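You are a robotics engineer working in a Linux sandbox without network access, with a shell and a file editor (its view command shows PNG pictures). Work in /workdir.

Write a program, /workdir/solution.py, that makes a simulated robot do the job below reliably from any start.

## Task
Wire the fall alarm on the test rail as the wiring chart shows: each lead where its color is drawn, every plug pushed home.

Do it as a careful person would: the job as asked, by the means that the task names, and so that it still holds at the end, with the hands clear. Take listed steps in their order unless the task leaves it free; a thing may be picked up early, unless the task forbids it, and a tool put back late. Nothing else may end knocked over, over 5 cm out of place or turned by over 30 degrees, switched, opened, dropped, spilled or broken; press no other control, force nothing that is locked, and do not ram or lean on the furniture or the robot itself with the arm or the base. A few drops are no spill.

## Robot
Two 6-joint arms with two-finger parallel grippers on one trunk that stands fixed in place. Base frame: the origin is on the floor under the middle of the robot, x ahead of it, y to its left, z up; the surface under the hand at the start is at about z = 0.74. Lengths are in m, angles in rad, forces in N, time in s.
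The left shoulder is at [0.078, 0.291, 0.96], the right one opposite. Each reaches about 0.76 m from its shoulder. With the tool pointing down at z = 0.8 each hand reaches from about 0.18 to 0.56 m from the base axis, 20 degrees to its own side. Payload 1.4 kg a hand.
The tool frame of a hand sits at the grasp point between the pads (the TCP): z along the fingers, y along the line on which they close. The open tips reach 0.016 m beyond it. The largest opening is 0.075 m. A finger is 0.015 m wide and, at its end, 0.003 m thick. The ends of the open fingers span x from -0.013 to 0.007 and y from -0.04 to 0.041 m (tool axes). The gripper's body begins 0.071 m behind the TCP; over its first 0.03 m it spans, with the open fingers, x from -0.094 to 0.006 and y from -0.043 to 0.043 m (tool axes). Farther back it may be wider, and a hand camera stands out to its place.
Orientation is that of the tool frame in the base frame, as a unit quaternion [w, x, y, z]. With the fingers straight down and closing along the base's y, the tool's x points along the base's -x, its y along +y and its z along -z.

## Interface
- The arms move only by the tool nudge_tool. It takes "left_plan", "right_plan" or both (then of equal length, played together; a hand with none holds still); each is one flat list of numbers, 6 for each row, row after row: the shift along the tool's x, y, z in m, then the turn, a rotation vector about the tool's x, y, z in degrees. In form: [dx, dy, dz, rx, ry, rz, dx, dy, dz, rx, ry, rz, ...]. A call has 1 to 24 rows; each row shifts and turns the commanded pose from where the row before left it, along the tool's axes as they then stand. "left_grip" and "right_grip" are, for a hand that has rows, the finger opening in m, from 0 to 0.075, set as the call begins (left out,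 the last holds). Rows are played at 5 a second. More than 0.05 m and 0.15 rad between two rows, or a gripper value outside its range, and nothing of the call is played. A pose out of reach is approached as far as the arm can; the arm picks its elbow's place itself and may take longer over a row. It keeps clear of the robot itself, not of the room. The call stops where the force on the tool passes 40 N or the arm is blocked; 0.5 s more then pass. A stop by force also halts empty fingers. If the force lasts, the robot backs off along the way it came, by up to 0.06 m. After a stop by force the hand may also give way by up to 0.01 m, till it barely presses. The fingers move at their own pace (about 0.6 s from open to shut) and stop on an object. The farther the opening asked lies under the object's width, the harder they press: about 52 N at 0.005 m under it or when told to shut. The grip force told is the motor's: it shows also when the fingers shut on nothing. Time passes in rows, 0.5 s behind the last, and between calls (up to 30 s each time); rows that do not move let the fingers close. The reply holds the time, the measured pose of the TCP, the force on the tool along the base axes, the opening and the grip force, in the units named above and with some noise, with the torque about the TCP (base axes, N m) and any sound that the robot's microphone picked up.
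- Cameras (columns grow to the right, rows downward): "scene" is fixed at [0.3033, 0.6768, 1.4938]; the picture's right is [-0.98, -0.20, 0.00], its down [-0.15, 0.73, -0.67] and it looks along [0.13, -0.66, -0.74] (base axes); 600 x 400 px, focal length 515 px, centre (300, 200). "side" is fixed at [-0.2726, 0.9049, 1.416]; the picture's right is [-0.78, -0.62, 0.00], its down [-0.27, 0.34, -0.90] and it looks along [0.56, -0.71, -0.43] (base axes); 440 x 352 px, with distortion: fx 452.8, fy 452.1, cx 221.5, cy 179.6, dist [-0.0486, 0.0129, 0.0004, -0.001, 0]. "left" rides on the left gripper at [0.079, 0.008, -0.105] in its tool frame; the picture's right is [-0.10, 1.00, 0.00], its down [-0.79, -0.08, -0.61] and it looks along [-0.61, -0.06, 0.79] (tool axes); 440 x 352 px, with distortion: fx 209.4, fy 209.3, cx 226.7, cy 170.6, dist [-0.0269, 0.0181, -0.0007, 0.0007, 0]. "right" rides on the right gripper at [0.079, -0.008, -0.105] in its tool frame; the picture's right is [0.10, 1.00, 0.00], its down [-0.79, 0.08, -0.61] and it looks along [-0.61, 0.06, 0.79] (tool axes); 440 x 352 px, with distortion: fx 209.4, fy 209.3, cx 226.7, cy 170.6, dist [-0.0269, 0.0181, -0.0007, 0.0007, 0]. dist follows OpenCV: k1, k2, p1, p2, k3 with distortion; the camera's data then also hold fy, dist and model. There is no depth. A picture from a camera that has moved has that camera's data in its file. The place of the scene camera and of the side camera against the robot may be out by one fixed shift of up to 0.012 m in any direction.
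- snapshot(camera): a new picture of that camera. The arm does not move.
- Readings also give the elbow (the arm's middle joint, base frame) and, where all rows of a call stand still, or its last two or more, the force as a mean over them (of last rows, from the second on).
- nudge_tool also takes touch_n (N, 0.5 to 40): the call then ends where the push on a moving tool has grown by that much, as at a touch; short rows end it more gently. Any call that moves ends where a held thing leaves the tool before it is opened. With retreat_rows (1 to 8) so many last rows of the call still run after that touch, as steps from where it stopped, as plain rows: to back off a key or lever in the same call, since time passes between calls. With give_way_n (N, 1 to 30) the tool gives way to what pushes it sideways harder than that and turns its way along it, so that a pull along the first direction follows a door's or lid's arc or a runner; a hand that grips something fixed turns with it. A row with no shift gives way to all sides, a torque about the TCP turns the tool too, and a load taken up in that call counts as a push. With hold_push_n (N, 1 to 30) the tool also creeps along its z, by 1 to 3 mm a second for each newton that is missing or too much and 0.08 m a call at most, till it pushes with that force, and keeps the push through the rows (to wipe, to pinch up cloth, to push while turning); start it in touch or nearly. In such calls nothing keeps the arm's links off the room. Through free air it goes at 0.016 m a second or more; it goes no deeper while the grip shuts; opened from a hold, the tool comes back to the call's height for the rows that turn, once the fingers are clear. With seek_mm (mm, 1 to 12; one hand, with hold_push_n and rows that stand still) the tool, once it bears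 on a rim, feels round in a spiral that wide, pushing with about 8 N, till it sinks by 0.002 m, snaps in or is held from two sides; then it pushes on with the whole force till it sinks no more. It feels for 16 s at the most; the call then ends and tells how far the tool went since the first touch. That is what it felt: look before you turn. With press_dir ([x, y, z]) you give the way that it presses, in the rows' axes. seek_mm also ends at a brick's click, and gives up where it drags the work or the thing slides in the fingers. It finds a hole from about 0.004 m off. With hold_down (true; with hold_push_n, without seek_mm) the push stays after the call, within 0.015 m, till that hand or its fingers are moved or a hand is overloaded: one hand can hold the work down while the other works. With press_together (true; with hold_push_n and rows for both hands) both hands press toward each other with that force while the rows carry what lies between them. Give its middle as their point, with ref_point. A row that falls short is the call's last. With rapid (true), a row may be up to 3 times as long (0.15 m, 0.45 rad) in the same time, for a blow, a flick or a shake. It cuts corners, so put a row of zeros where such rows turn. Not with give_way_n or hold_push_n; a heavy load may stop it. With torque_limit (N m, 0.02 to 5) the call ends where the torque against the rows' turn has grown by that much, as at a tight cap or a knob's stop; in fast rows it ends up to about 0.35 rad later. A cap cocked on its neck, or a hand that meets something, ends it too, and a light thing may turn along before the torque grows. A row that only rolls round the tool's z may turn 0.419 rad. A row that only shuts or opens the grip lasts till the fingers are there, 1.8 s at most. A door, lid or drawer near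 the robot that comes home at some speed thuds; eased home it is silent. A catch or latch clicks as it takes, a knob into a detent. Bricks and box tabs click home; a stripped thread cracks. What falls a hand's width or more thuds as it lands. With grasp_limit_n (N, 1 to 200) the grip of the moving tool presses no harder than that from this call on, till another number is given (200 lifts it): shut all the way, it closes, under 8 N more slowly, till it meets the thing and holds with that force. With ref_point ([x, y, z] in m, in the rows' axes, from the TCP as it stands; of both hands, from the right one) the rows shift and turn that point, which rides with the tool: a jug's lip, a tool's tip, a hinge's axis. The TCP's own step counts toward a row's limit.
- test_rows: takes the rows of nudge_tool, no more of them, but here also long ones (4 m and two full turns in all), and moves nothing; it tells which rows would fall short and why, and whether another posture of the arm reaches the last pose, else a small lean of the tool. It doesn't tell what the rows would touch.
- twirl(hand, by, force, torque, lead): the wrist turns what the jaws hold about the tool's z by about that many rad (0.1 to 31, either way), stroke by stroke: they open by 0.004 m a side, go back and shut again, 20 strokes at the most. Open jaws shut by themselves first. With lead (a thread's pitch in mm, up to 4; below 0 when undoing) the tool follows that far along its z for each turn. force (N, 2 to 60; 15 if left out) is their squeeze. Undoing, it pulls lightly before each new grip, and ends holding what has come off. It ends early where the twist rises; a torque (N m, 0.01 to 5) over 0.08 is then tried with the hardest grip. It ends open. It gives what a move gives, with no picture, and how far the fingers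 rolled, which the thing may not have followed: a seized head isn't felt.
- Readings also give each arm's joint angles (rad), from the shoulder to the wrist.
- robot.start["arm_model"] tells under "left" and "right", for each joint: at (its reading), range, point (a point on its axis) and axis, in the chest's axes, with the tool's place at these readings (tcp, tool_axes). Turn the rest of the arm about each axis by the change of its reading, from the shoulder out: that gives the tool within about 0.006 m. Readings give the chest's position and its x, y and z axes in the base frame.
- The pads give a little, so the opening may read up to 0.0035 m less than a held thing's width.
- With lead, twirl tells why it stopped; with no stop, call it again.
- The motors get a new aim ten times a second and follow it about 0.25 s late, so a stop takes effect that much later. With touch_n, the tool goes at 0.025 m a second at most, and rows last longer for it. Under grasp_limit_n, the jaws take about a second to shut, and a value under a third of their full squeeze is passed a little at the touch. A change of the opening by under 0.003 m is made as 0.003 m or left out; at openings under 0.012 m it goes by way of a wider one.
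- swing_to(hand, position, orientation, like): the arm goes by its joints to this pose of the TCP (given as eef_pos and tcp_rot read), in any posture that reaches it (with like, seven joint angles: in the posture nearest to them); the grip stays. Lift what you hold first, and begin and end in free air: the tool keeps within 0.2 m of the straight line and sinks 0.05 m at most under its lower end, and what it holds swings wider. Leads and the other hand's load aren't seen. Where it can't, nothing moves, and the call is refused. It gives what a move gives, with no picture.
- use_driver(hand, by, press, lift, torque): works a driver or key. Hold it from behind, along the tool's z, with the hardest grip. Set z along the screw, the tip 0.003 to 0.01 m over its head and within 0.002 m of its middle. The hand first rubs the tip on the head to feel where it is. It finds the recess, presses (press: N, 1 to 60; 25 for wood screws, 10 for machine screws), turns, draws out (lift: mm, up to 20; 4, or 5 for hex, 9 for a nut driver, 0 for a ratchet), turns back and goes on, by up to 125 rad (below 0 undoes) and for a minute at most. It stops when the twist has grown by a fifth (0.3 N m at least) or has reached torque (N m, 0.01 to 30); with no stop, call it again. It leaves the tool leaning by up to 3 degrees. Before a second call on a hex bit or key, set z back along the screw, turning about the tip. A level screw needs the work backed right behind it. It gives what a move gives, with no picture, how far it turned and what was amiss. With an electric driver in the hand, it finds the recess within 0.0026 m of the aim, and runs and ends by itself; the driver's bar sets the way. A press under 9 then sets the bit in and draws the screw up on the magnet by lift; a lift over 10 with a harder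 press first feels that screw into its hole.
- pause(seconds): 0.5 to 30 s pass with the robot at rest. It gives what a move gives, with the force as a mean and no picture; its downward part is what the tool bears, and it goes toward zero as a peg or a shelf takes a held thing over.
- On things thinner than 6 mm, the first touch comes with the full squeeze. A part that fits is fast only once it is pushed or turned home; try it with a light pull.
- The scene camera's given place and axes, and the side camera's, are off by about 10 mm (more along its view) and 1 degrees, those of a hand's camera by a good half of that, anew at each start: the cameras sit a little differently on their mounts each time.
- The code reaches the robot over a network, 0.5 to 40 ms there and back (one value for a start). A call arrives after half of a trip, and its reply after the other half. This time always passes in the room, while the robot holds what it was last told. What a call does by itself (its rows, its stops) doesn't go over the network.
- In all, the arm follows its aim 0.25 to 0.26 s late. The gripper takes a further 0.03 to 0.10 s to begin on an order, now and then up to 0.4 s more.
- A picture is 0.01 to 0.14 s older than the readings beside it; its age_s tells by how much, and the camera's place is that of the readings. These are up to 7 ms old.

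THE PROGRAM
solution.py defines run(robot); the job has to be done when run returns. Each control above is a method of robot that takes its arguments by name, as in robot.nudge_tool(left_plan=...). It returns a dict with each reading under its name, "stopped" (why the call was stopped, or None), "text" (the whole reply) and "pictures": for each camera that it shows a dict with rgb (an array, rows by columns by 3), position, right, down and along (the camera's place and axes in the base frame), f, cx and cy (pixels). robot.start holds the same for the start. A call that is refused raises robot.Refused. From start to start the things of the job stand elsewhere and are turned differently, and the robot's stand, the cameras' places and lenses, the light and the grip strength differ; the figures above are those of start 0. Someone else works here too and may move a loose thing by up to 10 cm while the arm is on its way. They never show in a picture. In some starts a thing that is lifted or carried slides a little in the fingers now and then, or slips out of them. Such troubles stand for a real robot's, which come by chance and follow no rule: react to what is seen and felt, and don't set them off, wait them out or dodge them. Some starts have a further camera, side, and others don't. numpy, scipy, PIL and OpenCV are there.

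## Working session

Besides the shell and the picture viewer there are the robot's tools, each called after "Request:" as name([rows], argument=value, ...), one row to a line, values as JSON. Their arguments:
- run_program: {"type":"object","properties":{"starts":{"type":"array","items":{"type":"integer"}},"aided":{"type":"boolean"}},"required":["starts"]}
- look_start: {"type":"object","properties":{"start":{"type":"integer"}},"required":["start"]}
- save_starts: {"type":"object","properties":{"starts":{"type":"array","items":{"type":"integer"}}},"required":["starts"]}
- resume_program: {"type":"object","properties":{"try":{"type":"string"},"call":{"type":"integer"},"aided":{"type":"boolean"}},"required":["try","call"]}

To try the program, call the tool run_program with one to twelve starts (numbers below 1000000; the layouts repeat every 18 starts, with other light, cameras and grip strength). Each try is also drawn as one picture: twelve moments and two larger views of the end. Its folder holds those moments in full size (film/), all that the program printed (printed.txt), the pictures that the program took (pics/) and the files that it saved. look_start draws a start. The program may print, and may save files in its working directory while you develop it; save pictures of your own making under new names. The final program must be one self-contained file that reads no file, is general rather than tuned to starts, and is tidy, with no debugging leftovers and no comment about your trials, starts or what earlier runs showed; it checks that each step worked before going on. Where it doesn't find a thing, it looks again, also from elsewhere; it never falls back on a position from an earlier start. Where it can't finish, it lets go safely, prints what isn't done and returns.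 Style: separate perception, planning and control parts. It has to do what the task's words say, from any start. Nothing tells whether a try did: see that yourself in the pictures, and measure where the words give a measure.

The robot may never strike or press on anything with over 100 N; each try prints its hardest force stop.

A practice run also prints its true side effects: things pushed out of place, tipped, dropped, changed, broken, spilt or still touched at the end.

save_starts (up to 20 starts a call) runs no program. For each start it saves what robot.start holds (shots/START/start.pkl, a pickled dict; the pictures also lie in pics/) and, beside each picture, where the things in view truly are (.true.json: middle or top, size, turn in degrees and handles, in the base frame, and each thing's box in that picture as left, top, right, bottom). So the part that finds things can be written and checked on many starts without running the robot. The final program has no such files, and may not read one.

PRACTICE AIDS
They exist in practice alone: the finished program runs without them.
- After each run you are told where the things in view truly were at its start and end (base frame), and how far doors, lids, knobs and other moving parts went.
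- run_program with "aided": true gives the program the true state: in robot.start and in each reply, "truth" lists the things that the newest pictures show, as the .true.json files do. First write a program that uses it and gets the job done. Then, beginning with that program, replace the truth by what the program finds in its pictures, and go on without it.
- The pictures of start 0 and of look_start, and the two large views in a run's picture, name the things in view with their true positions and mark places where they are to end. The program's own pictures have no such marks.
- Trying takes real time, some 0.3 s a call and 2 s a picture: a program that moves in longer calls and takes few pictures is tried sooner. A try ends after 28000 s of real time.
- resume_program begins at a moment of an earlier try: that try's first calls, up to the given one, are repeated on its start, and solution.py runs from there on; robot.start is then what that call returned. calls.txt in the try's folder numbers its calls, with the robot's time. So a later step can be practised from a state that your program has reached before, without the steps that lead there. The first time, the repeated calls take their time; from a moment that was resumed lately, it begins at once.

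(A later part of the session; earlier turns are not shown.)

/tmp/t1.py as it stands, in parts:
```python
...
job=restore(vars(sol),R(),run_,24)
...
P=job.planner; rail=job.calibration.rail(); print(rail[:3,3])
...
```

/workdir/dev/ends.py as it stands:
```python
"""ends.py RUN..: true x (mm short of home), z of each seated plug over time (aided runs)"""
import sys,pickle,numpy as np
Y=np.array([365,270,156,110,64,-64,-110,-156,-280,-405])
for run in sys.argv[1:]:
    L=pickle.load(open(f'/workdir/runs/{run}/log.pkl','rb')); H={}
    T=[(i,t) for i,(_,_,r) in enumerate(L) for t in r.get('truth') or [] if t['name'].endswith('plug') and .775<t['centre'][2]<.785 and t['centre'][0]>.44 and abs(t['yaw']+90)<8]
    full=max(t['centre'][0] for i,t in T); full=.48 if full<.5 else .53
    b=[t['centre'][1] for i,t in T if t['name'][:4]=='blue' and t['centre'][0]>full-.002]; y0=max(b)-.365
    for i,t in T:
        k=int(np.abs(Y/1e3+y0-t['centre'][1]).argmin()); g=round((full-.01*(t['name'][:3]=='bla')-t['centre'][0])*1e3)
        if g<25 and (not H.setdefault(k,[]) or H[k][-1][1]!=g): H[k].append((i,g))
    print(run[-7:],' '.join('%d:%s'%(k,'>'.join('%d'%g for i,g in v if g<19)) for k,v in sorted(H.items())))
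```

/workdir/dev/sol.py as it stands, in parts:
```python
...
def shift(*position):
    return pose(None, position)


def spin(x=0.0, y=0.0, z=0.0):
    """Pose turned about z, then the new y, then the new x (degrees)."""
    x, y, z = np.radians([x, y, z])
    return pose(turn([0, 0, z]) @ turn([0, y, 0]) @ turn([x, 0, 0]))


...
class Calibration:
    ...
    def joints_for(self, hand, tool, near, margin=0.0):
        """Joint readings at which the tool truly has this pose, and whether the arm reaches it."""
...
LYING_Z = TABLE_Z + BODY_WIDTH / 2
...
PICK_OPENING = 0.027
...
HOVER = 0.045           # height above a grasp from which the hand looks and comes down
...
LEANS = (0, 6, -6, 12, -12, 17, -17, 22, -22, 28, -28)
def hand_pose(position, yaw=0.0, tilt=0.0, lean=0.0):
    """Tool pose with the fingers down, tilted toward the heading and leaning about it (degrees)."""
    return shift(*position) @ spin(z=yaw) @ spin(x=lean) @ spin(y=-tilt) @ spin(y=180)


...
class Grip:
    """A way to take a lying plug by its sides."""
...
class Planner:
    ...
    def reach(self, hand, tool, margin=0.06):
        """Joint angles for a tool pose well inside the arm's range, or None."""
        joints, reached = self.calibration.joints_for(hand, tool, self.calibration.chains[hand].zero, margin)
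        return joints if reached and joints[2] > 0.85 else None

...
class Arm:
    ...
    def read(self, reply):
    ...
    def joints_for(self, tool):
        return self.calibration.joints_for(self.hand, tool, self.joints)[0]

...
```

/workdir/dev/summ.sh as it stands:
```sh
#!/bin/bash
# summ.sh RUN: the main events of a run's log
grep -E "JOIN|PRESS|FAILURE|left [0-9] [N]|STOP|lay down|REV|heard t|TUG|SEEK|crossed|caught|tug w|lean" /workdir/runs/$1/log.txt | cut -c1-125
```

Request:
run_program(starts=[28,33,34], aided=true)

```text
start 28: the program ran to its end; ended at 872 s after 478 calls; force stops 0; side effects: none; picture: runs/021_start28/film.png
truly, at the start (base frame, m): blue lead middle [0.317, 0.23, 0.743]; blue plug middle [0.327, 0.097, 0.747], turned 173.0 degrees; blue plug middle [0.277, 0.103, 0.747], turned 173.0 degrees; green lead middle [0.425, 0.388, 0.743]; green plug middle [0.452, 0.258, 0.747], turned -179.0 degrees; green plug middle [0.402, 0.257, 0.747], turned -179.0 degrees; yellow lead middle [0.279, -0.123, 0.743]; yellow plug middle [0.245, 0.005, 0.747], turned 4.0 degrees; yellow plug middle [0.294, 0.009, 0.747], turned 4.0 degrees; red lead middle [0.454, 0.073, 0.743]; red plug middle [0.441, -0.063, 0.747], turned 149.0 degrees; red plug middle [0.399, -0.037, 0.747], turned 149.0 degrees; black lead middle [0.452, -0.302, 0.743]; black plug middle [0.411, -0.19, 0.747], turned 16.0 degrees; black plug middle [0.459, -0.177, 0.747], turned 16.0 degrees
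truly, at the end (base frame, m): blue lead middle [0.393, 0.345, 0.777]; blue plug middle [0.48, 0.44, 0.78], turned -90.0 degrees; blue plug middle [0.48, 0.231, 0.78], turned -90.0 degrees; green lead middle [0.39, 0.309, 0.776]; green plug middle [0.48, 0.345, 0.78], turned -90.0 degrees; green plug middle [0.48, 0.185, 0.78], turned -90.0 degrees; yellow lead middle [0.366, 0.072, 0.76]; yellow plug middle [0.48, 0.011, 0.78], turned -90.0 degrees; yellow plug middle [0.48, 0.139, 0.78], turned -90.0 degrees; red lead middle [0.377, -0.116, 0.759]; red plug middle [0.48, -0.205, 0.78], turned -90.0 degrees; red plug middle [0.48, -0.035, 0.78], turned -90.0 degrees; black lead middle [0.392, -0.205, 0.763]; black plug middle [0.47, -0.329, 0.78], turned -91.0 degrees; black plug middle [0.47, -0.081, 0.78], turned -89.0 degrees
failures [(' taken in another grip', 'red'), ('no longer where it was', 'red'), (' taken in another grip', 'red'), ('ot lie as it seemed to', 'red'), ('ot lie as it seemed to', 'red'), (' drawn out by its lead', 'red'), (' taken in another grip', 'red')] {} t=872

start 33: the program ran to its end; ended at 1205 s after 654 calls; force stops 0; side effects: none; picture: runs/021_start33/film.png
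truly, at the start (base frame, m): blue lead middle [0.414, 0.251, 0.744]; blue plug middle [0.356, 0.131, 0.747], turned 144.0 degrees; blue plug middle [0.316, 0.161, 0.747], turned 144.0 degrees; green lead middle [0.454, 0.298, 0.743]; green plug middle [0.501, 0.172, 0.747], turned -173.0 degrees; green plug middle [0.451, 0.166, 0.748], turned -173.0 degrees; yellow lead middle [0.388, -0.167, 0.748]; yellow plug middle [0.315, -0.053, 0.747], turned 10.0 degrees; yellow plug middle [0.364, -0.044, 0.747], turned 10.0 degrees; red lead middle [0.479, 0.101, 0.743]; red plug middle [0.47, -0.023, 0.747], turned 147.0 degrees; red plug middle [0.428, 0.004, 0.747], turned 147.0 degrees; black lead middle [0.384, -0.263, 0.743]; black plug middle [0.341, -0.147, 0.747], turned 8.0 degrees; black plug middle [0.39, -0.14, 0.747], turned 8.0 degrees
truly, at the end (base frame, m): blue lead middle [0.448, 0.291, 0.774]; blue plug middle [0.53, 0.39, 0.78], turned -90.0 degrees; blue plug middle [0.53, 0.181, 0.78], turned -90.0 degrees; green lead middle [0.44, 0.255, 0.773]; green plug middle [0.53, 0.135, 0.78], turned -90.0 degrees; green plug middle [0.53, 0.295, 0.78], turned 64.0 degrees; yellow lead middle [0.43, -0.014, 0.766]; yellow plug middle [0.53, -0.039, 0.78], turned -90.0 degrees; yellow plug middle [0.53, 0.089, 0.78], turned -90.0 degrees; red lead middle [0.447, -0.123, 0.787]; red plug middle [0.53, -0.255, 0.78], turned -161.0 degrees; red plug middle [0.53, -0.085, 0.78], turned -90.0 degrees; black lead middle [0.431, -0.255, 0.772]; black plug middle [0.52, -0.38, 0.78], turned -90.0 degrees; black plug middle [0.52, -0.131, 0.78], turned -90.0 degrees
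failures [(' taken in another grip', 'red'), (' taken in another grip', 'red'), ('no longer where it was', 'yellow'), ('s have missed the plug', 'yellow'), ('he fingers are held up', 'yellow'), (' drawn out by its lead', 'yellow'), (' taken in another grip', 'red'), ('no longer where it was', 'black'), (' taken in another grip', 'red'), ('s moved in the fingers', 'red'), ('no longer where it was', 'red'), (' taken in another grip', 'red'), (' taken in another grip', 'red'), (' taken in another grip', 'red'), (' drawn out by its lead', 'red'), ('no longer where it was', 'red'), (' taken in another grip', 'red')] {} t=1205

start 34: the program ran to its end; ended at 1055 s after 571 calls; force stops 2, the hardest at 40 N; side effects: none; picture: runs/021_start34/film.png
truly, at the start (base frame, m): blue lead middle [0.343, 0.217, 0.743]; blue plug middle [0.316, 0.087, 0.747], turned 158.0 degrees; blue plug middle [0.27, 0.106, 0.747], turned 158.0 degrees; green lead middle [0.45, 0.276, 0.743]; green plug middle [0.458, 0.142, 0.747], turned 169.0 degrees; green plug middle [0.409, 0.151, 0.747], turned 169.0 degrees; yellow lead middle [0.344, -0.213, 0.745]; yellow plug middle [0.269, -0.105, 0.747], turned 24.0 degrees; yellow plug middle [0.314, -0.084, 0.747], turned 24.0 degrees; red lead middle [0.425, 0.073, 0.743]; red plug middle [0.425, -0.052, 0.747], turned 160.0 degrees; red plug middle [0.378, -0.035, 0.747], turned 160.0 degrees; black lead middle [0.313, -0.351, 0.743]; black plug middle [0.283, -0.232, 0.747], turned 2.0 degrees; black plug middle [0.333, -0.23, 0.747], turned 2.0 degrees
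truly, at the end (base frame, m): blue lead middle [0.411, 0.27, 0.767]; blue plug middle [0.48, 0.131, 0.78], turned -89.0 degrees; blue plug middle [0.48, 0.34, 0.78], turned -90.0 degrees; green lead middle [0.379, 0.181, 0.767]; green plug middle [0.48, 0.085, 0.78], turned 73.0 degrees; green plug middle [0.48, 0.245, 0.78], turned -90.0 degrees; yellow lead middle [0.409, -0.089, 0.766]; yellow plug middle [0.48, -0.089, 0.78], turned -90.0 degrees; yellow plug middle [0.48, 0.039, 0.78], turned -89.0 degrees; red lead middle [0.409, -0.269, 0.773]; red plug middle [0.48, -0.135, 0.78], turned -90.0 degrees; red plug middle [0.48, -0.305, 0.78], turned -90.0 degrees; black lead middle [0.402, -0.286, 0.759]; black plug middle [0.47, -0.429, 0.78], turned -92.0 degrees; black plug middle [0.47, -0.18, 0.78], turned -91.0 degrees
failures [(' taken in another grip', 'green'), (' taken in another grip', 'green'), (' taken in another grip', 'red'), (' taken in another grip', 'yellow'), (' taken in another grip', 'yellow'), ('s moved in the fingers', 'green'), (' taken in another grip', 'green'), ('no longer where it was', 'blue'), (' taken in another grip', 'red'), (' taken in another grip', 'red')] {2: 2} t=1055
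```

```bash
cd /workdir; python3 dev/ends.py 021_start28 021_start33 021_start34; for r in 28 33; do echo == $r; dev/summ.sh 021_start$r; done
```

```text
start28 0:13>0 1:14>0 2:12>0 3:11>0 4:18>0 5:12>0 6:11>0 7:9>1>0 8:12>0 9:18>9>5>0
start33 0:11>0 2:11>0 3:12>0 4:10>0 5:11>0 6:5>0 7:16>18>9>6>0 9:17>14>10>9>0
start34 0:15>0 1:15>0 2:14>12>13>12>13>11>0 4:12>0 5:13>0 6:10>0 7:17>16>9>5>0 8:11>0 9:18>16>9>6>0
== 28
26 JOIN green 1 [-34.3 192.2 -32. ] -89 t=44
58 JOIN green 3 [-80.7 192.9 -32. ] -89 t=111
88 JOIN black 9 [ -71.5 -265.8  -32. ] 106 t=166
120 JOIN red 6 [ -36.8 -128.6  -32. ] -121 t=226
132   lay down at [-140.  -104.2  -32. ] -105.00000000000001
139 FAILURE the plug has to be taken in another grip
139 JOIN black 7 [ -35.8 -288.6  -32. ] 89 t=259
171 JOIN red 6 [ -82.  -101.9  -32. ] -105 t=315
206 JOIN red 8 [-139.  -104.2  -32. ] -133 t=380
208 FAILURE the plug is no longer where it was
208 JOIN red 8 [-167.9 -187.9  -32. ] -89 t=384
220    crossed 0.0610533544634792
223   lay down at [-140.  -186.9  -32. ] -29.999999999999996
230 FAILURE the plug has to be taken in another grip
230 JOIN red 8 [-104.  -208.1  -32. ] -102 t=420
235 FAILURE the plug does not lie as it seemed to
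235 JOIN red 8 [-106.3 -206.6  -32. ] -103 t=430
241 FAILURE the plug does not lie as it seemed to
241 JOIN red 8 [-106.6 -206.7  -32. ] -103 t=443
244 TUG red (('right', 0, 0.0, 0, 0.0), array([382.2, -71.6]), array([342.2,  -2.4]))
250    tug width 0.0035
257 FAILURE the plug had to be drawn out by its lead
257 JOIN red 8 [-143.3 -158.3  -32. ] -126 t=480
272   lay down at [-115.  -133.8  -32. ] 0.0
280 FAILURE the plug has to be taken in another grip
286 JOIN blue 2 [-206.1   39.3  -32. ] -96 t=536
318 JOIN blue 0 [-155.5   32.1  -31.9] -97 t=592
328    crossed 0.060036627512338424
371 JOIN red 8 [ -97.1 -183.4  -31.9] -54 t=685
380    crossed 0.020350607867801337
403 JOIN yellow 5 [-242.1  -76.5  -31.9] 80 t=740
436 JOIN yellow 4 [-71.8  -8.6 -31.9] 65 t=798
== 33
30 JOIN red 6 [-60.2 -38.5 -32. ] -120 t=52
46   lay down at [-140.    59.5  -32. ] -90.0
53 FAILURE the plug has to be taken in another grip
53 JOIN red 6 [-97.9  -7.7 -32. ] -119 t=100
66   lay down at [-115.   -11.8  -32. ] -90.0
73 FAILURE the plug has to be taken in another grip
73 JOIN yellow 5 [-218.3  -89.7  -32. ] 102 t=136
107 JOIN yellow 4 [-167.1  -80.3  -31.9] 100 t=201
109 FAILURE the plug is no longer where it was
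109 JOIN yellow 4 [-140.6  -30.9  -31.9] 88 t=204
120    lean 19.0
126 FAILURE the fingers have missed the plug
126 JOIN yellow 4 [-140.5  -30.9  -31.9] 89 t=234
139 FAILURE the fingers are held up
139 JOIN yellow 4 [-149.2   -4.7  -31.9] 94 t=257
141 TUG yellow (('right', 0, 0.0, 0, 0.0), array([392.5, -38.5]), array([331.2, -89.9]))
146    tug width 0.0025
154 FAILURE the plug had to be drawn out by its lead
154 JOIN yellow 4 [-212.9  -65.5  -31.9] 129 t=291
186 JOIN red 6 [-115.    23.2  -31.9] 87 t=351
198    crossed 0.0
201   lay down at [-140.   -46.7  -31.9] -59.99999999999999
208 FAILURE the plug has to be taken in another grip
208 JOIN black 7 [-143.9 -165.   -31.8] 98 t=392
242 JOIN black 9 [-168.9 -159.9  -31.8] 92 t=455
244 FAILURE the plug is no longer where it was
244 JOIN black 9 [-152.   -81.2  -31.8] 52 t=459
286 JOIN red 6 [-108.3  -30.8  -31.8] -92 t=525
297    crossed 0.059827187974264485
300   lay down at [-115.   -75.   -31.8] -45.0
307 FAILURE the plug has to be taken in another grip
307 JOIN red 6 [-110.1  -63.1  -31.8] -72 t=564
317    crossed 0.06020797289396148
335   lay down at [ -90.  -107.1  -31.8] 0.0
342 FAILURE the plug has moved in the fingers
342 JOIN red 6 [ -81.1 -102.8  -31.8] -47 t=621
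375 JOIN red 8 [-190.7   38.6  -31.8] -147 t=685
378 FAILURE the plug is no longer where it was
378 JOIN red 8 [-206.8  -46.3  -31.8] -168 t=694
392   lay down at [-200.   -48.2  -31.8] 59.99999999999999
400 FAILURE the plug has to be taken in another grip
400 JOIN red 8 [-181.   -33.9  -31.8] -70 t=736
410    crossed 0.05998642037189436
413   lay down at [-170.    -8.1  -31.8] -14.999999999999998
420 FAILURE the plug has to be taken in another grip
420 JOIN red 8 [-166.8  -17.   -31.8] -59 t=770
430    crossed 0.06010510604960717
433   lay down at [-170.   -15.5  -31.8] -14.999999999999998
440 FAILURE the plug has to be taken in another grip
440 JOIN red 8 [-169.2  -28.2  -31.8] -62 t=808
442 TUG red (('right', 0, 0.0, 180, 0.0), array([364.6,  47.6]), array([303.3,  99. ]))
446    tug width 0.0022
453 FAILURE the plug had to be drawn out by its lead
453 JOIN red 8 [-71.9  48.4 -31.8] 33 t=836
455 FAILURE the plug is no longer where it was
455 JOIN red 8 [-241.3   22.6  -31.8] -128 t=839
468   lay down at [-170.  -102.3  -31.8] 0.0
476 FAILURE the plug has to be taken in another grip
476 JOIN red 8 [-161.6 -100.5  -31.8] -55 t=882
508 JOIN green 3 [-35.5 157.4 -31.8] -85 t=941
552 JOIN green 1 [-84.7 155.4 -31.8] -82 t=1020
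561    crossed 0.06007273410827047
582 JOIN blue 2 [-211.   145.2  -31.8] -126 t=1073
612 JOIN blue 0 [-180.2  122.9  -31.8] -120 t=1129
```

View /workdir/runs/021_start33/film.png

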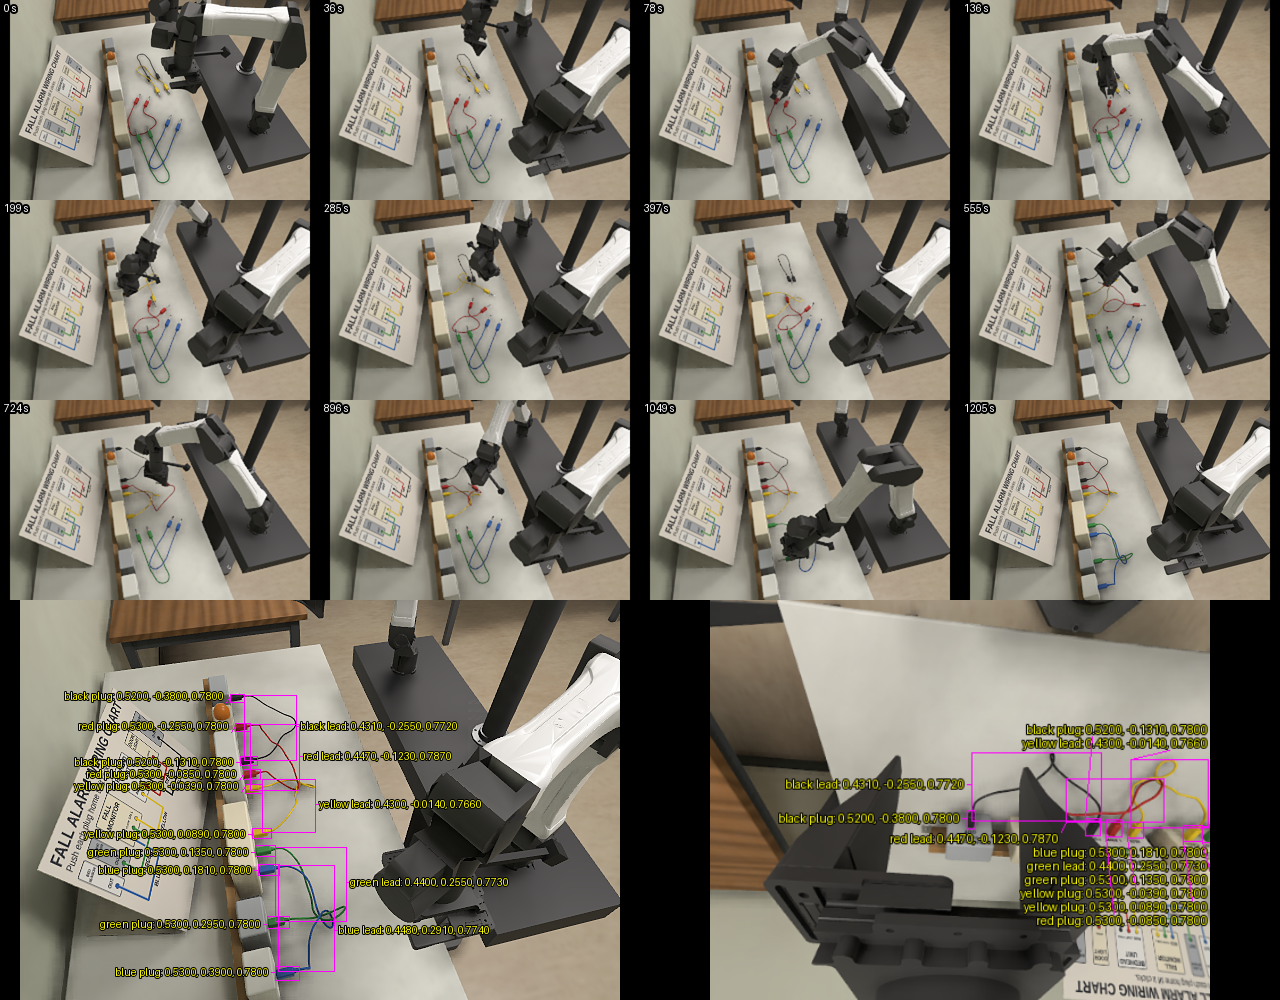

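```bash
cd /workdir; dev/summ.sh 021_start34; grep -n -B14 -A6 "STOP" runs/021_start34/log.txt | cut -c1-150 | head -90
```

```text
24 JOIN green 1 [-24.4 178.2 -32. ] -101 t=43
36    crossed 0.04033814298358085
39   lay down at [-140.   252.2  -32. ] -90.0
46 FAILURE the plug has to be taken in another grip
46 JOIN green 1 [-73.5 188.9 -32. ] -101 t=87
56    crossed 0.060115709658850415
78 JOIN green 3 [-145.9  237.   -32. ] -140 t=148
89    REVERSED
89   lay down at [-140.   251.8  -32. ] -105.00000000000001
97 FAILURE the plug has to be taken in another grip
97 JOIN red 6 [-55.5 -16.1 -32. ] -110 t=183
110   lay down at [-140.    58.5  -32. ] 45.0
118 FAILURE the plug has to be taken in another grip
118 JOIN black 9 [-201.3 -209.1  -32. ] 92 t=223
149 JOIN black 7 [-148.1 -204.2  -31.9] 92 t=283
178 JOIN yellow 5 [-211.2  -90.2  -31.9] 114 t=337
211 JOIN yellow 4 [-167.3  -70.2  -31.9] 110 t=397
224   lay down at [-170.   -67.   -31.9] 105.00000000000001
231 FAILURE the plug has to be taken in another grip
231 JOIN yellow 4 [-176.9  -62.1  -31.9] 141 t=430
244   lay down at [-200.   -14.7  -31.9] 119.99999999999999
251 FAILURE the plug has to be taken in another grip
251 JOIN yellow 4 [-167.5  -39.9  -31.9] 138 t=466
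285 JOIN green 3 [-122.5  277.4  -31.9] 48 t=532
295    lean 19.0
298    crossed 0.05912019964994201
303   lay down at [-70.   81.4 -31.9] -14.999999999999998
310 FAILURE the plug has moved in the fingers
310 JOIN green 3 [-19.4  69.2 -31.9] 124 t=578
322    crossed 0.03767890955718935
325   lay down at [-90.  180.2 -31.9] -14.999999999999998
332 FAILURE the plug has to be taken in another grip
332 JOIN green 3 [-85.1 175.2 -31.9] -3 t=622
363 JOIN blue 0 [-207.4  143.5  -31.9] -112 t=676
394 JOIN blue 2 [-174.2  119.9  -31.9] -113 t=734
396 FAILURE the plug is no longer where it was
396 JOIN blue 2 [-150.9  172.2  -31.9] -111 t=737
407    crossed 0.060207972893961494
423    STOP left stopped in row 16 (left hand): the force on the tool passed its limit  [-5.7  0.9  2.8]
424   left 2 NOT SNAPPED
427 PRESS 2 0.0035000000000000005
438    STOP left stopped in row 15 (left hand): the force on the tool passed its limit  [-3.6  0.8  6. ]
439   left 2 NOT SNAPPED
442 PRESS 2 0.0125
459 JOIN red 6 [-148.4   41.1  -31.9] -39 t=854
471    crossed 0.0
474   lay down at [-115.    90.3  -31.9] -14.999999999999998
481 FAILURE the plug has to be taken in another grip
481 JOIN red 6 [-95.    6.3 -31.9] -96 t=886
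494   lay down at [-115.     6.4  -31.9] -14.999999999999998
501 FAILURE the plug has to be taken in another grip
501 JOIN red 6 [-81.6  49.3 -31.9] 52 t=926
532 JOIN red 8 [-113.9    0.   -31.9] -24 t=985
541    crossed 0.04028466139657257
432-410    held [  0.5  -0.6  -7.4  -0.3 -11.4  -0. ] misfit 0.37 width 0.0140
433-410    tail cover 0.89 of 108
434-413    look left 7 [ 0.2  0.7  0.4 -0.1  0.  -0.1]
435-413    held [ 0.   0.3 -0.2  0.3  0.2 -0.1] misfit 0.46 width 0.0140
436-415    at -28 [-29.1  -5.8   2.5  -0.8  -1.   -0.5]
437-416    look left 3 [ 0.3 -0.5 -0.9  0.2 -0.1  0.2]
438-416    held [-1.6 -0.1  0.9  0.   0.3 -0.1] misfit 0.41 width 0.0140
439-417    at -0.021 [-21.1  -2.4   1.7  -0.6  -0.8  -0.5] [-2.1  0.4  0.6]
440-418    at -0.014 [-15.7   1.1  -1.6  -0.4  -0.7  -0.1] [-2.4  0.7  0.7]
441-419    look left 0 [-0.1 -0.   0.2 -0.   0.  -0. ]
442-419    held [-0.1 -0.1  0.1  0.1  0.2 -0.2] misfit 0.37 width 0.0140
443-420    at -0.009 [-9.5  0.5  0.2 -2.  -1.   0.1] [-1.4  0.4  0.9]
444-421    at 0.006 [ 5.3  0.8  0.4 -1.2  0.1  0.2] [-2.2  1.7 -0.4]
445-422    push 8 3 [20.8 -1.1 -0.5 -0.9 -1.   0.4] room 2.3
446:423    STOP left stopped in row 16 (left hand): the force on the tool passed its limit  [-5.7  0.9  2.8]
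447-423    push 20 6 [22.1  1.2 -1.1 -0.5 -0.6  0.6] room 0.6
448-424   left 2 NOT SNAPPED
449-427    look left 3 [ 0.1  0.5  0.2 -0.1  0.  -0.1]
450-427    seated? gap 3.5 fill 0.42 range 0.29
451-427    socket 2 0.0035000000000000005
452-427 PRESS 2 0.0035000000000000005
453-429    look left 3 [ 0.  -0.2 -0.3 -0.  -0.  -0.1]
454-429    lying [ -0.9   0.6  -0.8   1.1  -1.  -13.9] misfit 0.64
455-431    look left 3 [-0.  -0.6 -0.9  0.1 -0.   0.1]
456-431    lying [  0.1   0.8  -0.9   0.8  -0.2 -13.3] misfit 0.70
457-431    correct [ 2.1  3.   5.6 -0.3  0.1 -0.7]
458-434    look left 3 [-0.  -0.2 -0.2  0.  -0.   0.1]
459-434    lying [ 0.8 -1.5 -1.5  0.2  1.9 -2.2] misfit 0.81
460-434    hand off [-0.2  0.8  0. ]
461-435    closed 0.0140 [-2.4 -0.  16.6]
462-436    push 8 3 [35.8  0.2  1.1 -0.4 -0.9  0.1] room 2.1
463-437    push 20 6 [38.1  1.   1.  -0.5 -0.9  0.2] room 1.4
464:438    STOP left stopped in row 15 (left hand): the force on the tool passed its limit  [-3.6  0.8  6. ]
465-438    push 20 10 [38.6  1.5  1.4 -0.5 -0.9  0.3] room 0.9
466-439   left 2 NOT SNAPPED
467-442    look left 4 [ 0.   1.3  1.1 -0.1  0.  -0.1]
468-442    seated? gap 12.5 fill 0.90 range 0.32
469-442    socket 2 0.0125
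470-442 PRESS 2 0.0125
```

```bash
cd /workdir; for r in 28 33 34; do echo == $r; grep -E "JOIN|over|lay down|FAILURE|tail cover|  held" runs/021_start$r/log.txt | awk '/JOIN/{buf=""} {if ($0!~/held/ || first==0) buf=buf "\n" $0; if ($0~/held/) first=1; if ($0~/JOIN/) first=0} /lay down/{print buf}' | grep -v "tail cover" | cut -c1-120; done
```

```text
== 28

120 JOIN red 6 [ -36.8 -128.6  -32. ] -121 t=226
122   over [ -36.9 -127.8  -32. ] -121 misfit 0.04 ('right', 40, -12, 180, 0.0)
132    held [-2.4  0.   1.5  0.7 -0.4  0.2] misfit 0.21 width 0.0143
132   lay down at [-140.  -104.2  -32. ] -105.00000000000001

208 JOIN red 8 [-167.9 -187.9  -32. ] -89 t=384
210   over [-166.5 -187.6  -32. ] -93 misfit 0.06 ('left', 20, 0, 0, 0.0)
223    held [ 2.1 -0.1  1.7 -0.2 -0.2  0.1] misfit 0.19 width 0.0143
223   lay down at [-140.  -186.9  -32. ] -29.999999999999996

257 JOIN red 8 [-143.3 -158.3  -32. ] -126 t=480
261   over [-143.4 -157.7  -32. ] -126 misfit 0.03 ('left', 20, 0, 0, 0.0)
272    held [ 0.2 -0.1 -0.1  0.2  0.1 -0. ] misfit 0.19 width 0.0141
272   lay down at [-115.  -133.8  -32. ] 0.0
== 33

30 JOIN red 6 [-60.2 -38.5 -32. ] -120 t=52
33   over [-58.4 -37.8 -32. ] -123 misfit 0.03 ('left', 0, 17, 0, 0.0)
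46    held [-0.6 -0.1  3.3 -0.2 -0.4 -0. ] misfit 0.17 width 0.0140
46   lay down at [-140.    59.5  -32. ] -90.0

53 JOIN red 6 [-97.9  -7.7 -32. ] -119 t=100
55   over [-100.6  -11.   -32. ] -122 misfit 0.03 ('left', 0, 0, 0, 0.0)
66    held [-0.7 -0.1  0.  -0.1 -0.1 -0. ] misfit 0.18 width 0.0140
66   lay down at [-115.   -11.8  -32. ] -90.0

186 JOIN red 6 [-115.    23.2  -31.9] 87 t=351
188   over [-118.6    2.2  -31.9] -117 misfit 0.05 ('left', 40, 0, 0, 0.0)
201    held [-0.7  0.4  0.2  0.3 -0.4 -0.2] misfit 0.50 width 0.0140
201   lay down at [-140.   -46.7  -31.9] -59.99999999999999

286 JOIN red 6 [-108.3  -30.8  -31.8] -92 t=525
289   over [-109.2  -32.2  -31.8] -95 misfit 0.05 ('left', 40, 0, 0, 0.0)
300    held [ 2.6  0.2  1.7  0.  -1.1 -0. ] misfit 0.15 width 0.0140
300   lay down at [-115.   -75.   -31.8] -45.0

307 JOIN red 6 [-110.1  -63.1  -31.8] -72 t=564
309   over [-110.4  -59.9  -31.8] -68 misfit 0.09 ('left', 40, 0, 0, 0.0)
320    held [ 1.6 -0.   1.6 -0.1 -1.4  0.2] misfit 0.24 width 0.0140
335   lay down at [ -90.  -107.1  -31.8] 0.0

378 JOIN red 8 [-206.8  -46.3  -31.8] -168 t=694
380   over [-205.8  -46.6  -31.8] -168 misfit 0.04 ('left', 0, 0, 0, 0.0)
392    held [ 0.1 -0.1 -0.2  0.2 -0.1 -0. ] misfit 0.18 width 0.0140
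392   lay down at [-200.   -48.2  -31.8] 59.99999999999999

400 JOIN red 8 [-181.   -33.9  -31.8] -70 t=736
402   over [-180.5  -33.9  -31.8] -70 misfit 0.06 ('left', 20, 0, 0, 0.0)
413    held [ 0.3  0.  -1.2  0.   0.4  0.1] misfit 0.11 width 0.0140
413   lay down at [-170.    -8.1  -31.8] -14.999999999999998

420 JOIN red 8 [-166.8  -17.   -31.8] -59 t=770
423   over [-166.   -16.4  -31.8] -59 misfit 0.04 ('right', 20, 0, 0, 0.0)
433    held [ 0.5  0.1 -0.1  0.   0.3 -0.1] misfit 0.14 width 0.0140
433   lay down at [-170.   -15.5  -31.8] -14.999999999999998

455 JOIN red 8 [-241.3   22.6  -31.8] -128 t=839
458   over [-241.8   23.9  -31.8] -128 misfit 0.04 ('left', 20, 0, 0, 0.0)
468    held [ 0.   0.1  0.   0.  -0.1 -0. ] misfit 0.28 width 0.0140
468   lay down at [-170.  -102.3  -31.8] 0.0
== 34

24 JOIN green 1 [-24.4 178.2 -32. ] -101 t=43
27   over [-24.3 178.4 -32. ] -101 misfit 0.04 ('left', 0, 17, 0, 0.0)
39    held [-1.7 -0.1  1.4 -0.5 -0.1  0. ] misfit 0.16 width 0.0143
39   lay down at [-140.   252.2  -32. ] -90.0

78 JOIN green 3 [-145.9  237.   -32. ] -140 t=148
80   over [-160.8  228.   -32. ] -71 misfit 0.04 ('left', 40, 0, 0, 0.0)
89    held [-0.6 -0.2 -0.8 -0.1  0.1 -0. ] misfit 0.75 width 0.0138
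89   lay down at [-140.   251.8  -32. ] -105.00000000000001

97 JOIN red 6 [-55.5 -16.1 -32. ] -110 t=183
99   over [-55.8 -16.6 -32. ] -110 misfit 0.03 ('left', 0, 12, 0, 0.0)
110    held [-0.2 -0.2  1.9  0.4 -0.1 -0. ] misfit 0.14 width 0.0143
110   lay down at [-140.    58.5  -32. ] 45.0

211 JOIN yellow 4 [-167.3  -70.2  -31.9] 110 t=397
213   over [-162.7  -67.9  -31.9] 132 misfit 0.03 ('right', 20, 0, 0, 0.0)
224    held [ 0.   0.  -0.2 -0.6  0.1  0.1] misfit 0.09 width 0.0140
224   lay down at [-170.   -67.   -31.9] 105.00000000000001

231 JOIN yellow 4 [-176.9  -62.1  -31.9] 141 t=430
234   over [-176.   -65.6  -31.9] 140 misfit 0.03 ('right', 20, 0, 0, 0.0)
244    held [ 0.4  0.  -1.2 -0.7  0.5  0. ] misfit 0.15 width 0.0140
244   lay down at [-200.   -14.7  -31.9] 119.99999999999999

285 JOIN green 3 [-122.5  277.4  -31.9] 48 t=532
288   over [-128.4  262.2  -31.9] 54 misfit 0.02 ('left', 40, 0, 0, 0.0)
301    held [ 0.9  0.1  1.6  0.4 -2.9 -0.1] misfit 0.20 width 0.0140
303   lay down at [-70.   81.4 -31.9] -14.999999999999998

310 JOIN green 3 [-19.4  69.2 -31.9] 124 t=578
313   over [-43.1  81.4 -31.9] -11 misfit 0.13 ('left', 40, 12, 0, 0.0)
325    held [-0.6  0.6 -0.4  0.4 -1.3 -0.1] misfit 0.34 width 0.0143
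325   lay down at [-90.  180.2 -31.9] -14.999999999999998

459 JOIN red 6 [-148.4   41.1  -31.9] -39 t=854
461   over [-148.    41.3  -31.9] -40 misfit 0.05 ('right', 40, 0, 0, 0.0)
474    held [-0.1  0.  -1.2  0.4  0.   0. ] misfit 0.38 width 0.0138
474   lay down at [-115.    90.3  -31.9] -14.999999999999998

481 JOIN red 6 [-95.    6.3 -31.9] -96 t=886
484   over [-95.9   6.8 -31.9] -96 misfit 0.03 ('left', 20, 0, 0, 0.0)
494    held [-0.2 -0.3 -0.2 -0.4  0.2  0.1] misfit 0.09 width 0.0140
494   lay down at [-115.     6.4  -31.9] -14.999999999999998
```

```bash
cd /workdir; sed -n '/^459 JOIN/,/^481 JOIN/p' runs/021_start34/log.txt | cut -c1-130; python3 dev/track.py 021_start34 green 20 335; cat /tmp/full.py; python3 /tmp/full.py 3 021_start34:39,46,80,89,97,288,301,310,427
```

```text
459 JOIN red 6 [-148.4   41.1  -31.9] -39 t=854
461    look right 10 [ 0.5 -0.3  0.6  0.2  0.1 -0.1]
461   over [-148.    41.3  -31.9] -40 misfit 0.05 ('right', 40, 0, 0, 0.0)
463    look right 7 [-1.2 -0.2  0.2 -0.2 -0.1  0.3]
463    free [ -3.1  -1.9  11.   10.5 -38.4  -2.1] misfit 0.13 flat 0.08
463    seen [ -3.1  -1.9   9.   10.6 -32.6  -1.6] misfit 0.13
463    lying [-1.   0.2  1.3 -0.1  0.  -0.5] misfit 0.62
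465    look right 5 [-0.  -0.2  0.1 -0.   0.   0.1]
465    lying [-0.5 -2.  -0.5  1.6 -0.  -8.7] misfit 0.48
465    correct [2.3 6.2 3.  6.4 0.2 7.6]
466    correct [2.7 3.8 3.4 0.7 0.3 7.5]
469    look right 0 [ 0.3  0.2 -0.2  0.   0.  -0.1]
469    lying [ 1.   1.  -0.8 -0.9  1.1  3. ] misfit 0.42
469    hand off [ 0.5 -1.5  5.4]
471    closed 0.0138 [-3.5  0.  17.2]
471    crossed 0.0
474    look right 3 [ 0.1  0.  -0.   0.   0.   0. ]
474    held [-0.1  0.  -1.2  0.4  0.   0. ] misfit 0.38 width 0.0138
474    tail cover 0.75 of 119
474   lay down at [-115.    90.3  -31.9] -14.999999999999998
476    look right 6 [ 0.5  0.3 -0.1  0.  -0.   0. ]
476    held [ 0.  -0.  -0.1 -0.1  0.   0. ] misfit 0.36 width 0.0138
481    look right 4 [0.3 0.1 0.3 0.1 0.  0. ]
481 FAILURE the plug has to be taken in another grip
481 JOIN red 6 [-95.    6.3 -31.9] -96 t=886
24 gre(-28,168,-0|-101) gre(-77,177,-0|-101) JOIN green 1
39  lay down at [-140. 252.2 -32. ] -90.0
46 gre(-156,230,-0|-141) F:plug has to be taken in another grip; JOIN green 1
75  left 1 snapped
78 gre(-159,218,0|-160) gre(-6,271,32|0) JOIN green 3
89  lay down at [-140. 251.8 -32. ] -105.0
97 gre(-125,273,8|-130) F:plug has to be taken in another grip; JOIN red 6
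110  lay down at [-140. 58.5 -32. ] 45.0
118  F:plug has to be taken in another grip; JOIN black 9
146  left 9 snapped
149  JOIN black 7
175  left 7 snapped
178  JOIN yellow 5
208  left 5 snapped
211  JOIN yellow 4
224  lay down at [-170. -67. -31.9] 105.000
231  F:plug has to be taken in another grip; JOIN yellow 4
244  lay down at [-200. -14.7 -31.9] 119.99
251  F:plug has to be taken in another grip; JOIN yellow 4
282  left 4 snapped
285  JOIN green 3
303  lay down at [-70. 81.4 -31.9] -14.9999
310 gre(-53,78,26|117) F:plug has moved in the fingers; JOIN green 3
325  lay down at [-90. 180.2 -31.9] -14.999
332 gre(-74,175,-0|-46) F:plug has to be taken in another grip; JOIN green 3
import sys,pickle,cv2,numpy as np
ims=[]
for spec in sys.argv[2:]:
    run,calls=spec.split(':'); L=pickle.load(open(f'/workdir/runs/{run}/log.pkl','rb'))
    for c in map(int,calls.split(',')):
        while not L[c][2].get('pictures'): c-=1
        im=np.ascontiguousarray(list(L[c][2]['pictures'].values())[0]['rgb'][::-1,::-1]).astype(np.uint8)
        cv2.putText(im,f'{run[-2:]} {c}',(4,345),0,0.5,(255,0,255),1); ims.append(im)
n=int(sys.argv[1]); ims+=[np.zeros_like(ims[0])]*(-len(ims)%n)
cv2.imwrite('/workdir/v/m.png',np.vstack([np.hstack(ims[i:i+n]) for i in range(0,len(ims),n)])[...,::-1])
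```

View /workdir/v/m.png

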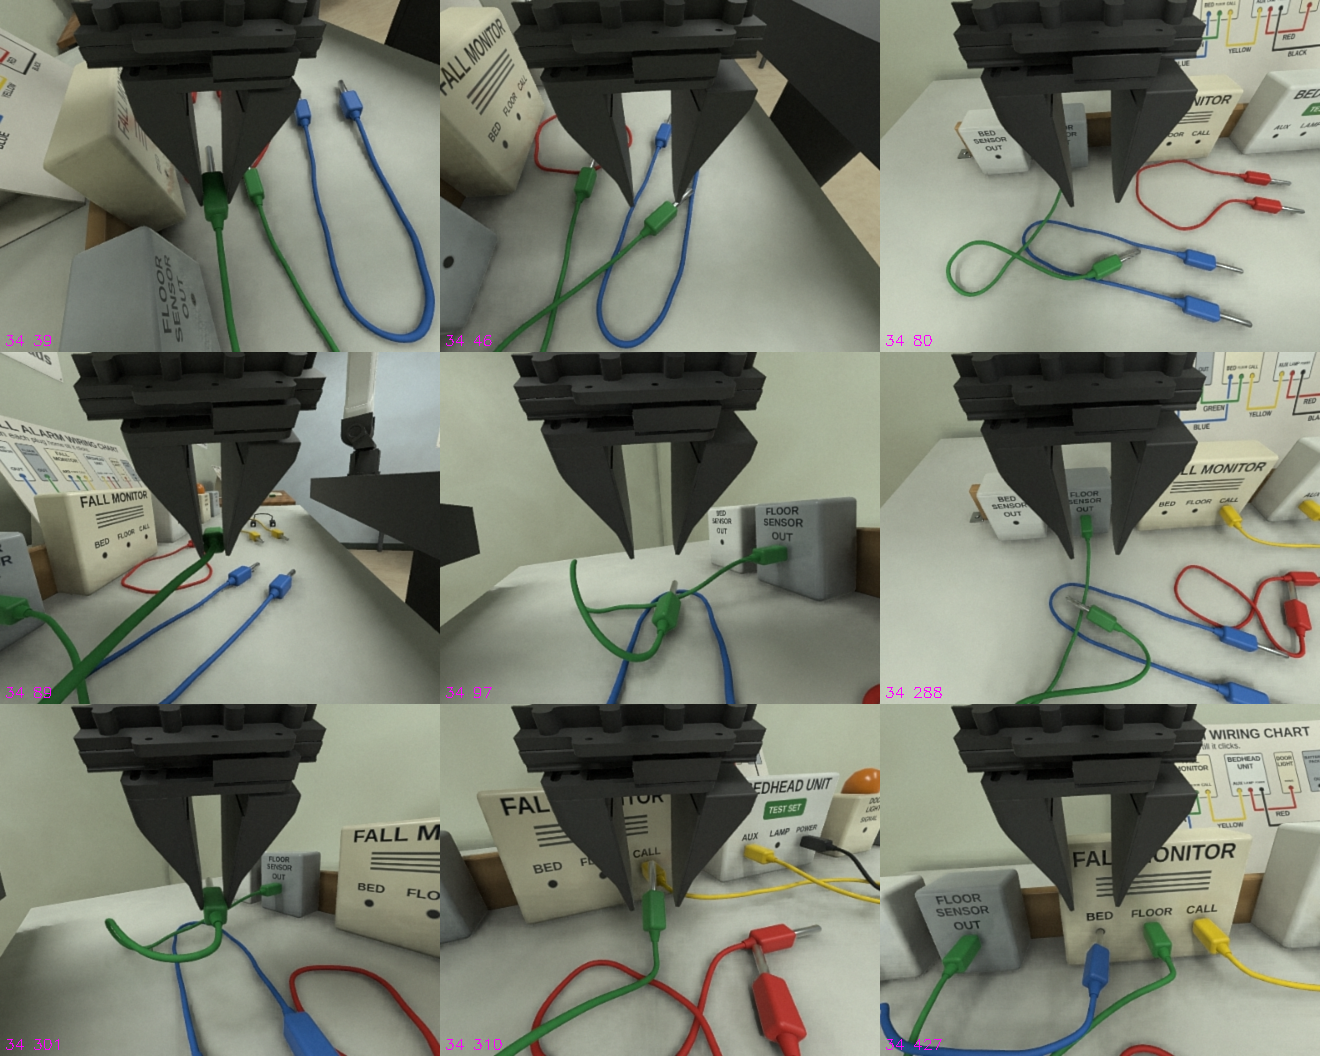

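```bash
cd /workdir; cat > /tmp/t2.py <<'E'
exec(open('/tmp/t1.py').read().split('# rebuild')[0])
c=job.calibration; P=job.planner
c.state[4:]=np.r_[c.ARM_MEAN,c.ARM_MEAN]
for x in (.485,.535):
  for y in (.1,.05,.0,-.035,-.085,-.135):
    out=[]
    for tilt in (33,40,47):
        tool=shift(x-.016,y,.7795)@hand_pose([-0.009,0,0.011],tilt=tilt)
        j,ok=c.joints_for('left',tool,c.chains['left'].zero); out.append((np.round(j[2:],2).tolist(),bool(ok)))
    print(x,y,out)
print('right hand: least heading for tilt 40 / 20 / 0 (lean 0, lean<=22)')
for x in (.33,.40,.46):
  for y in (.1,.05,0,-.05,-.1,-.15,-.2,-.3):
    row=[]
    for tilt in (40,20,0):
      for leans in ((0,),LEANS[:9]):
        hs=[h for h in range(-150,1,5) if any(all(P.reach('right',Grip('right',tilt,l).tool(shift(x,y,LYING_Z)@spin(z=h),PICK_OPENING,ht)) is not None for ht in (0,HOVER)) for l in leans)]
        row.append(min(hs,default=None))
    print(x,y,row)
E
python3 /tmp/t2.py
```

```text
0.485 0.1 [([1.9, 0.12, 1.85, 0.45], True), ([2.02, -0.08, 1.91, 0.44], True), ([2.14, -0.29, 1.98, 0.42], True)]
0.485 0.05 [([1.74, 0.22, 1.9, 0.54], True), ([1.87, 0.03, 1.97, 0.53], True), ([1.99, -0.18, 2.05, 0.5], True)]
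0.485 0.0 [([1.54, 0.34, 1.94, 0.63], True), ([1.68, 0.15, 2.02, 0.61], True), ([1.8, -0.04, 2.11, 0.59], True)]
0.485 -0.035 [([1.38, 0.44, 1.96, 0.68], True), ([1.52, 0.26, 2.05, 0.67], True), ([1.65, 0.06, 2.14, 0.64], True)]
0.485 -0.085 [([1.07, 0.62, 1.99, 0.75], True), ([1.24, 0.42, 2.09, 0.73], True), ([1.38, 0.23, 2.18, 0.7], True)]
0.485 -0.135 [([0.48, 0.94, 2.01, 0.81], True), ([0.83, 0.66, 2.11, 0.79], True), ([1.03, 0.44, 2.21, 0.77], True)]
0.535 0.1 [([1.66, 0.21, 1.82, 0.4], True), ([1.81, 0.0, 1.88, 0.39], True), ([1.93, -0.22, 1.94, 0.36], True)]
0.535 0.05 [([1.5, 0.32, 1.87, 0.49], True), ([1.65, 0.1, 1.94, 0.47], True), ([1.78, -0.11, 2.0, 0.44], True)]
0.535 0.0 [([1.28, 0.44, 1.91, 0.57], True), ([1.45, 0.23, 1.98, 0.55], True), ([1.59, 0.02, 2.06, 0.52], True)]
0.535 -0.035 [([1.09, 0.55, 1.93, 0.62], True), ([1.28, 0.34, 2.01, 0.6], True), ([1.44, 0.12, 2.1, 0.57], True)]
0.535 -0.085 [([0.65, 0.8, 1.96, 0.68], True), ([0.95, 0.53, 2.05, 0.66], True), ([1.15, 0.3, 2.14, 0.63], True)]
0.535 -0.135 [([0.53, 0.87, 1.99, 0.74], False), ([0.03, 1.07, 2.08, 0.72], False), ([0.68, 0.57, 2.17, 0.69], True)]
right hand: least heading for tilt 40 / 20 / 0 (lean 0, lean<=22)
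0.33 0.1 [-35, -40, -50, -50, -60, -60]
0.33 0.05 [-45, -45, -55, -55, -65, -70]
0.33 0 [-45, -50, -60, -65, -70, -75]
0.33 -0.05 [-50, -55, -65, -70, -75, -80]
0.33 -0.1 [-55, -60, -70, -80, -80, -90]
0.33 -0.15 [-65, -70, -80, -85, -90, -100]
0.33 -0.2 [-70, -80, -85, -95, -100, -105]
0.33 -0.3 [-90, -100, -105, -115, -120, -130]
0.4 0.1 [-25, -45, -10, -55, None, -65]
0.4 0.05 [-40, -50, -60, -60, -70, -70]
0.4 0 [-55, -55, -65, -70, -75, -80]
0.4 -0.05 [-60, -60, -70, -75, -80, -85]
0.4 -0.1 [-65, -65, -75, -80, -85, -95]
0.4 -0.15 [-70, -75, -85, -90, -95, -100]
0.4 -0.2 [-75, -80, -90, -95, -100, -110]
0.4 -0.3 [-95, -100, -110, -115, -120, -125]
0.46 0.1 [-15, -50, None, -60, None, -70]
0.46 0.05 [-30, -55, -10, -65, None, -75]
0.46 0 [-45, -60, -55, -70, -80, -80]
0.46 -0.05 [-65, -65, -75, -75, -85, -85]
0.46 -0.1 [-70, -70, -80, -85, -90, -95]
0.46 -0.15 [-75, -75, -90, -90, -95, -100]
0.46 -0.2 [-80, -85, -95, -95, -105, -110]
0.46 -0.3 [-95, -95, -110, -110, -120, -125]
```

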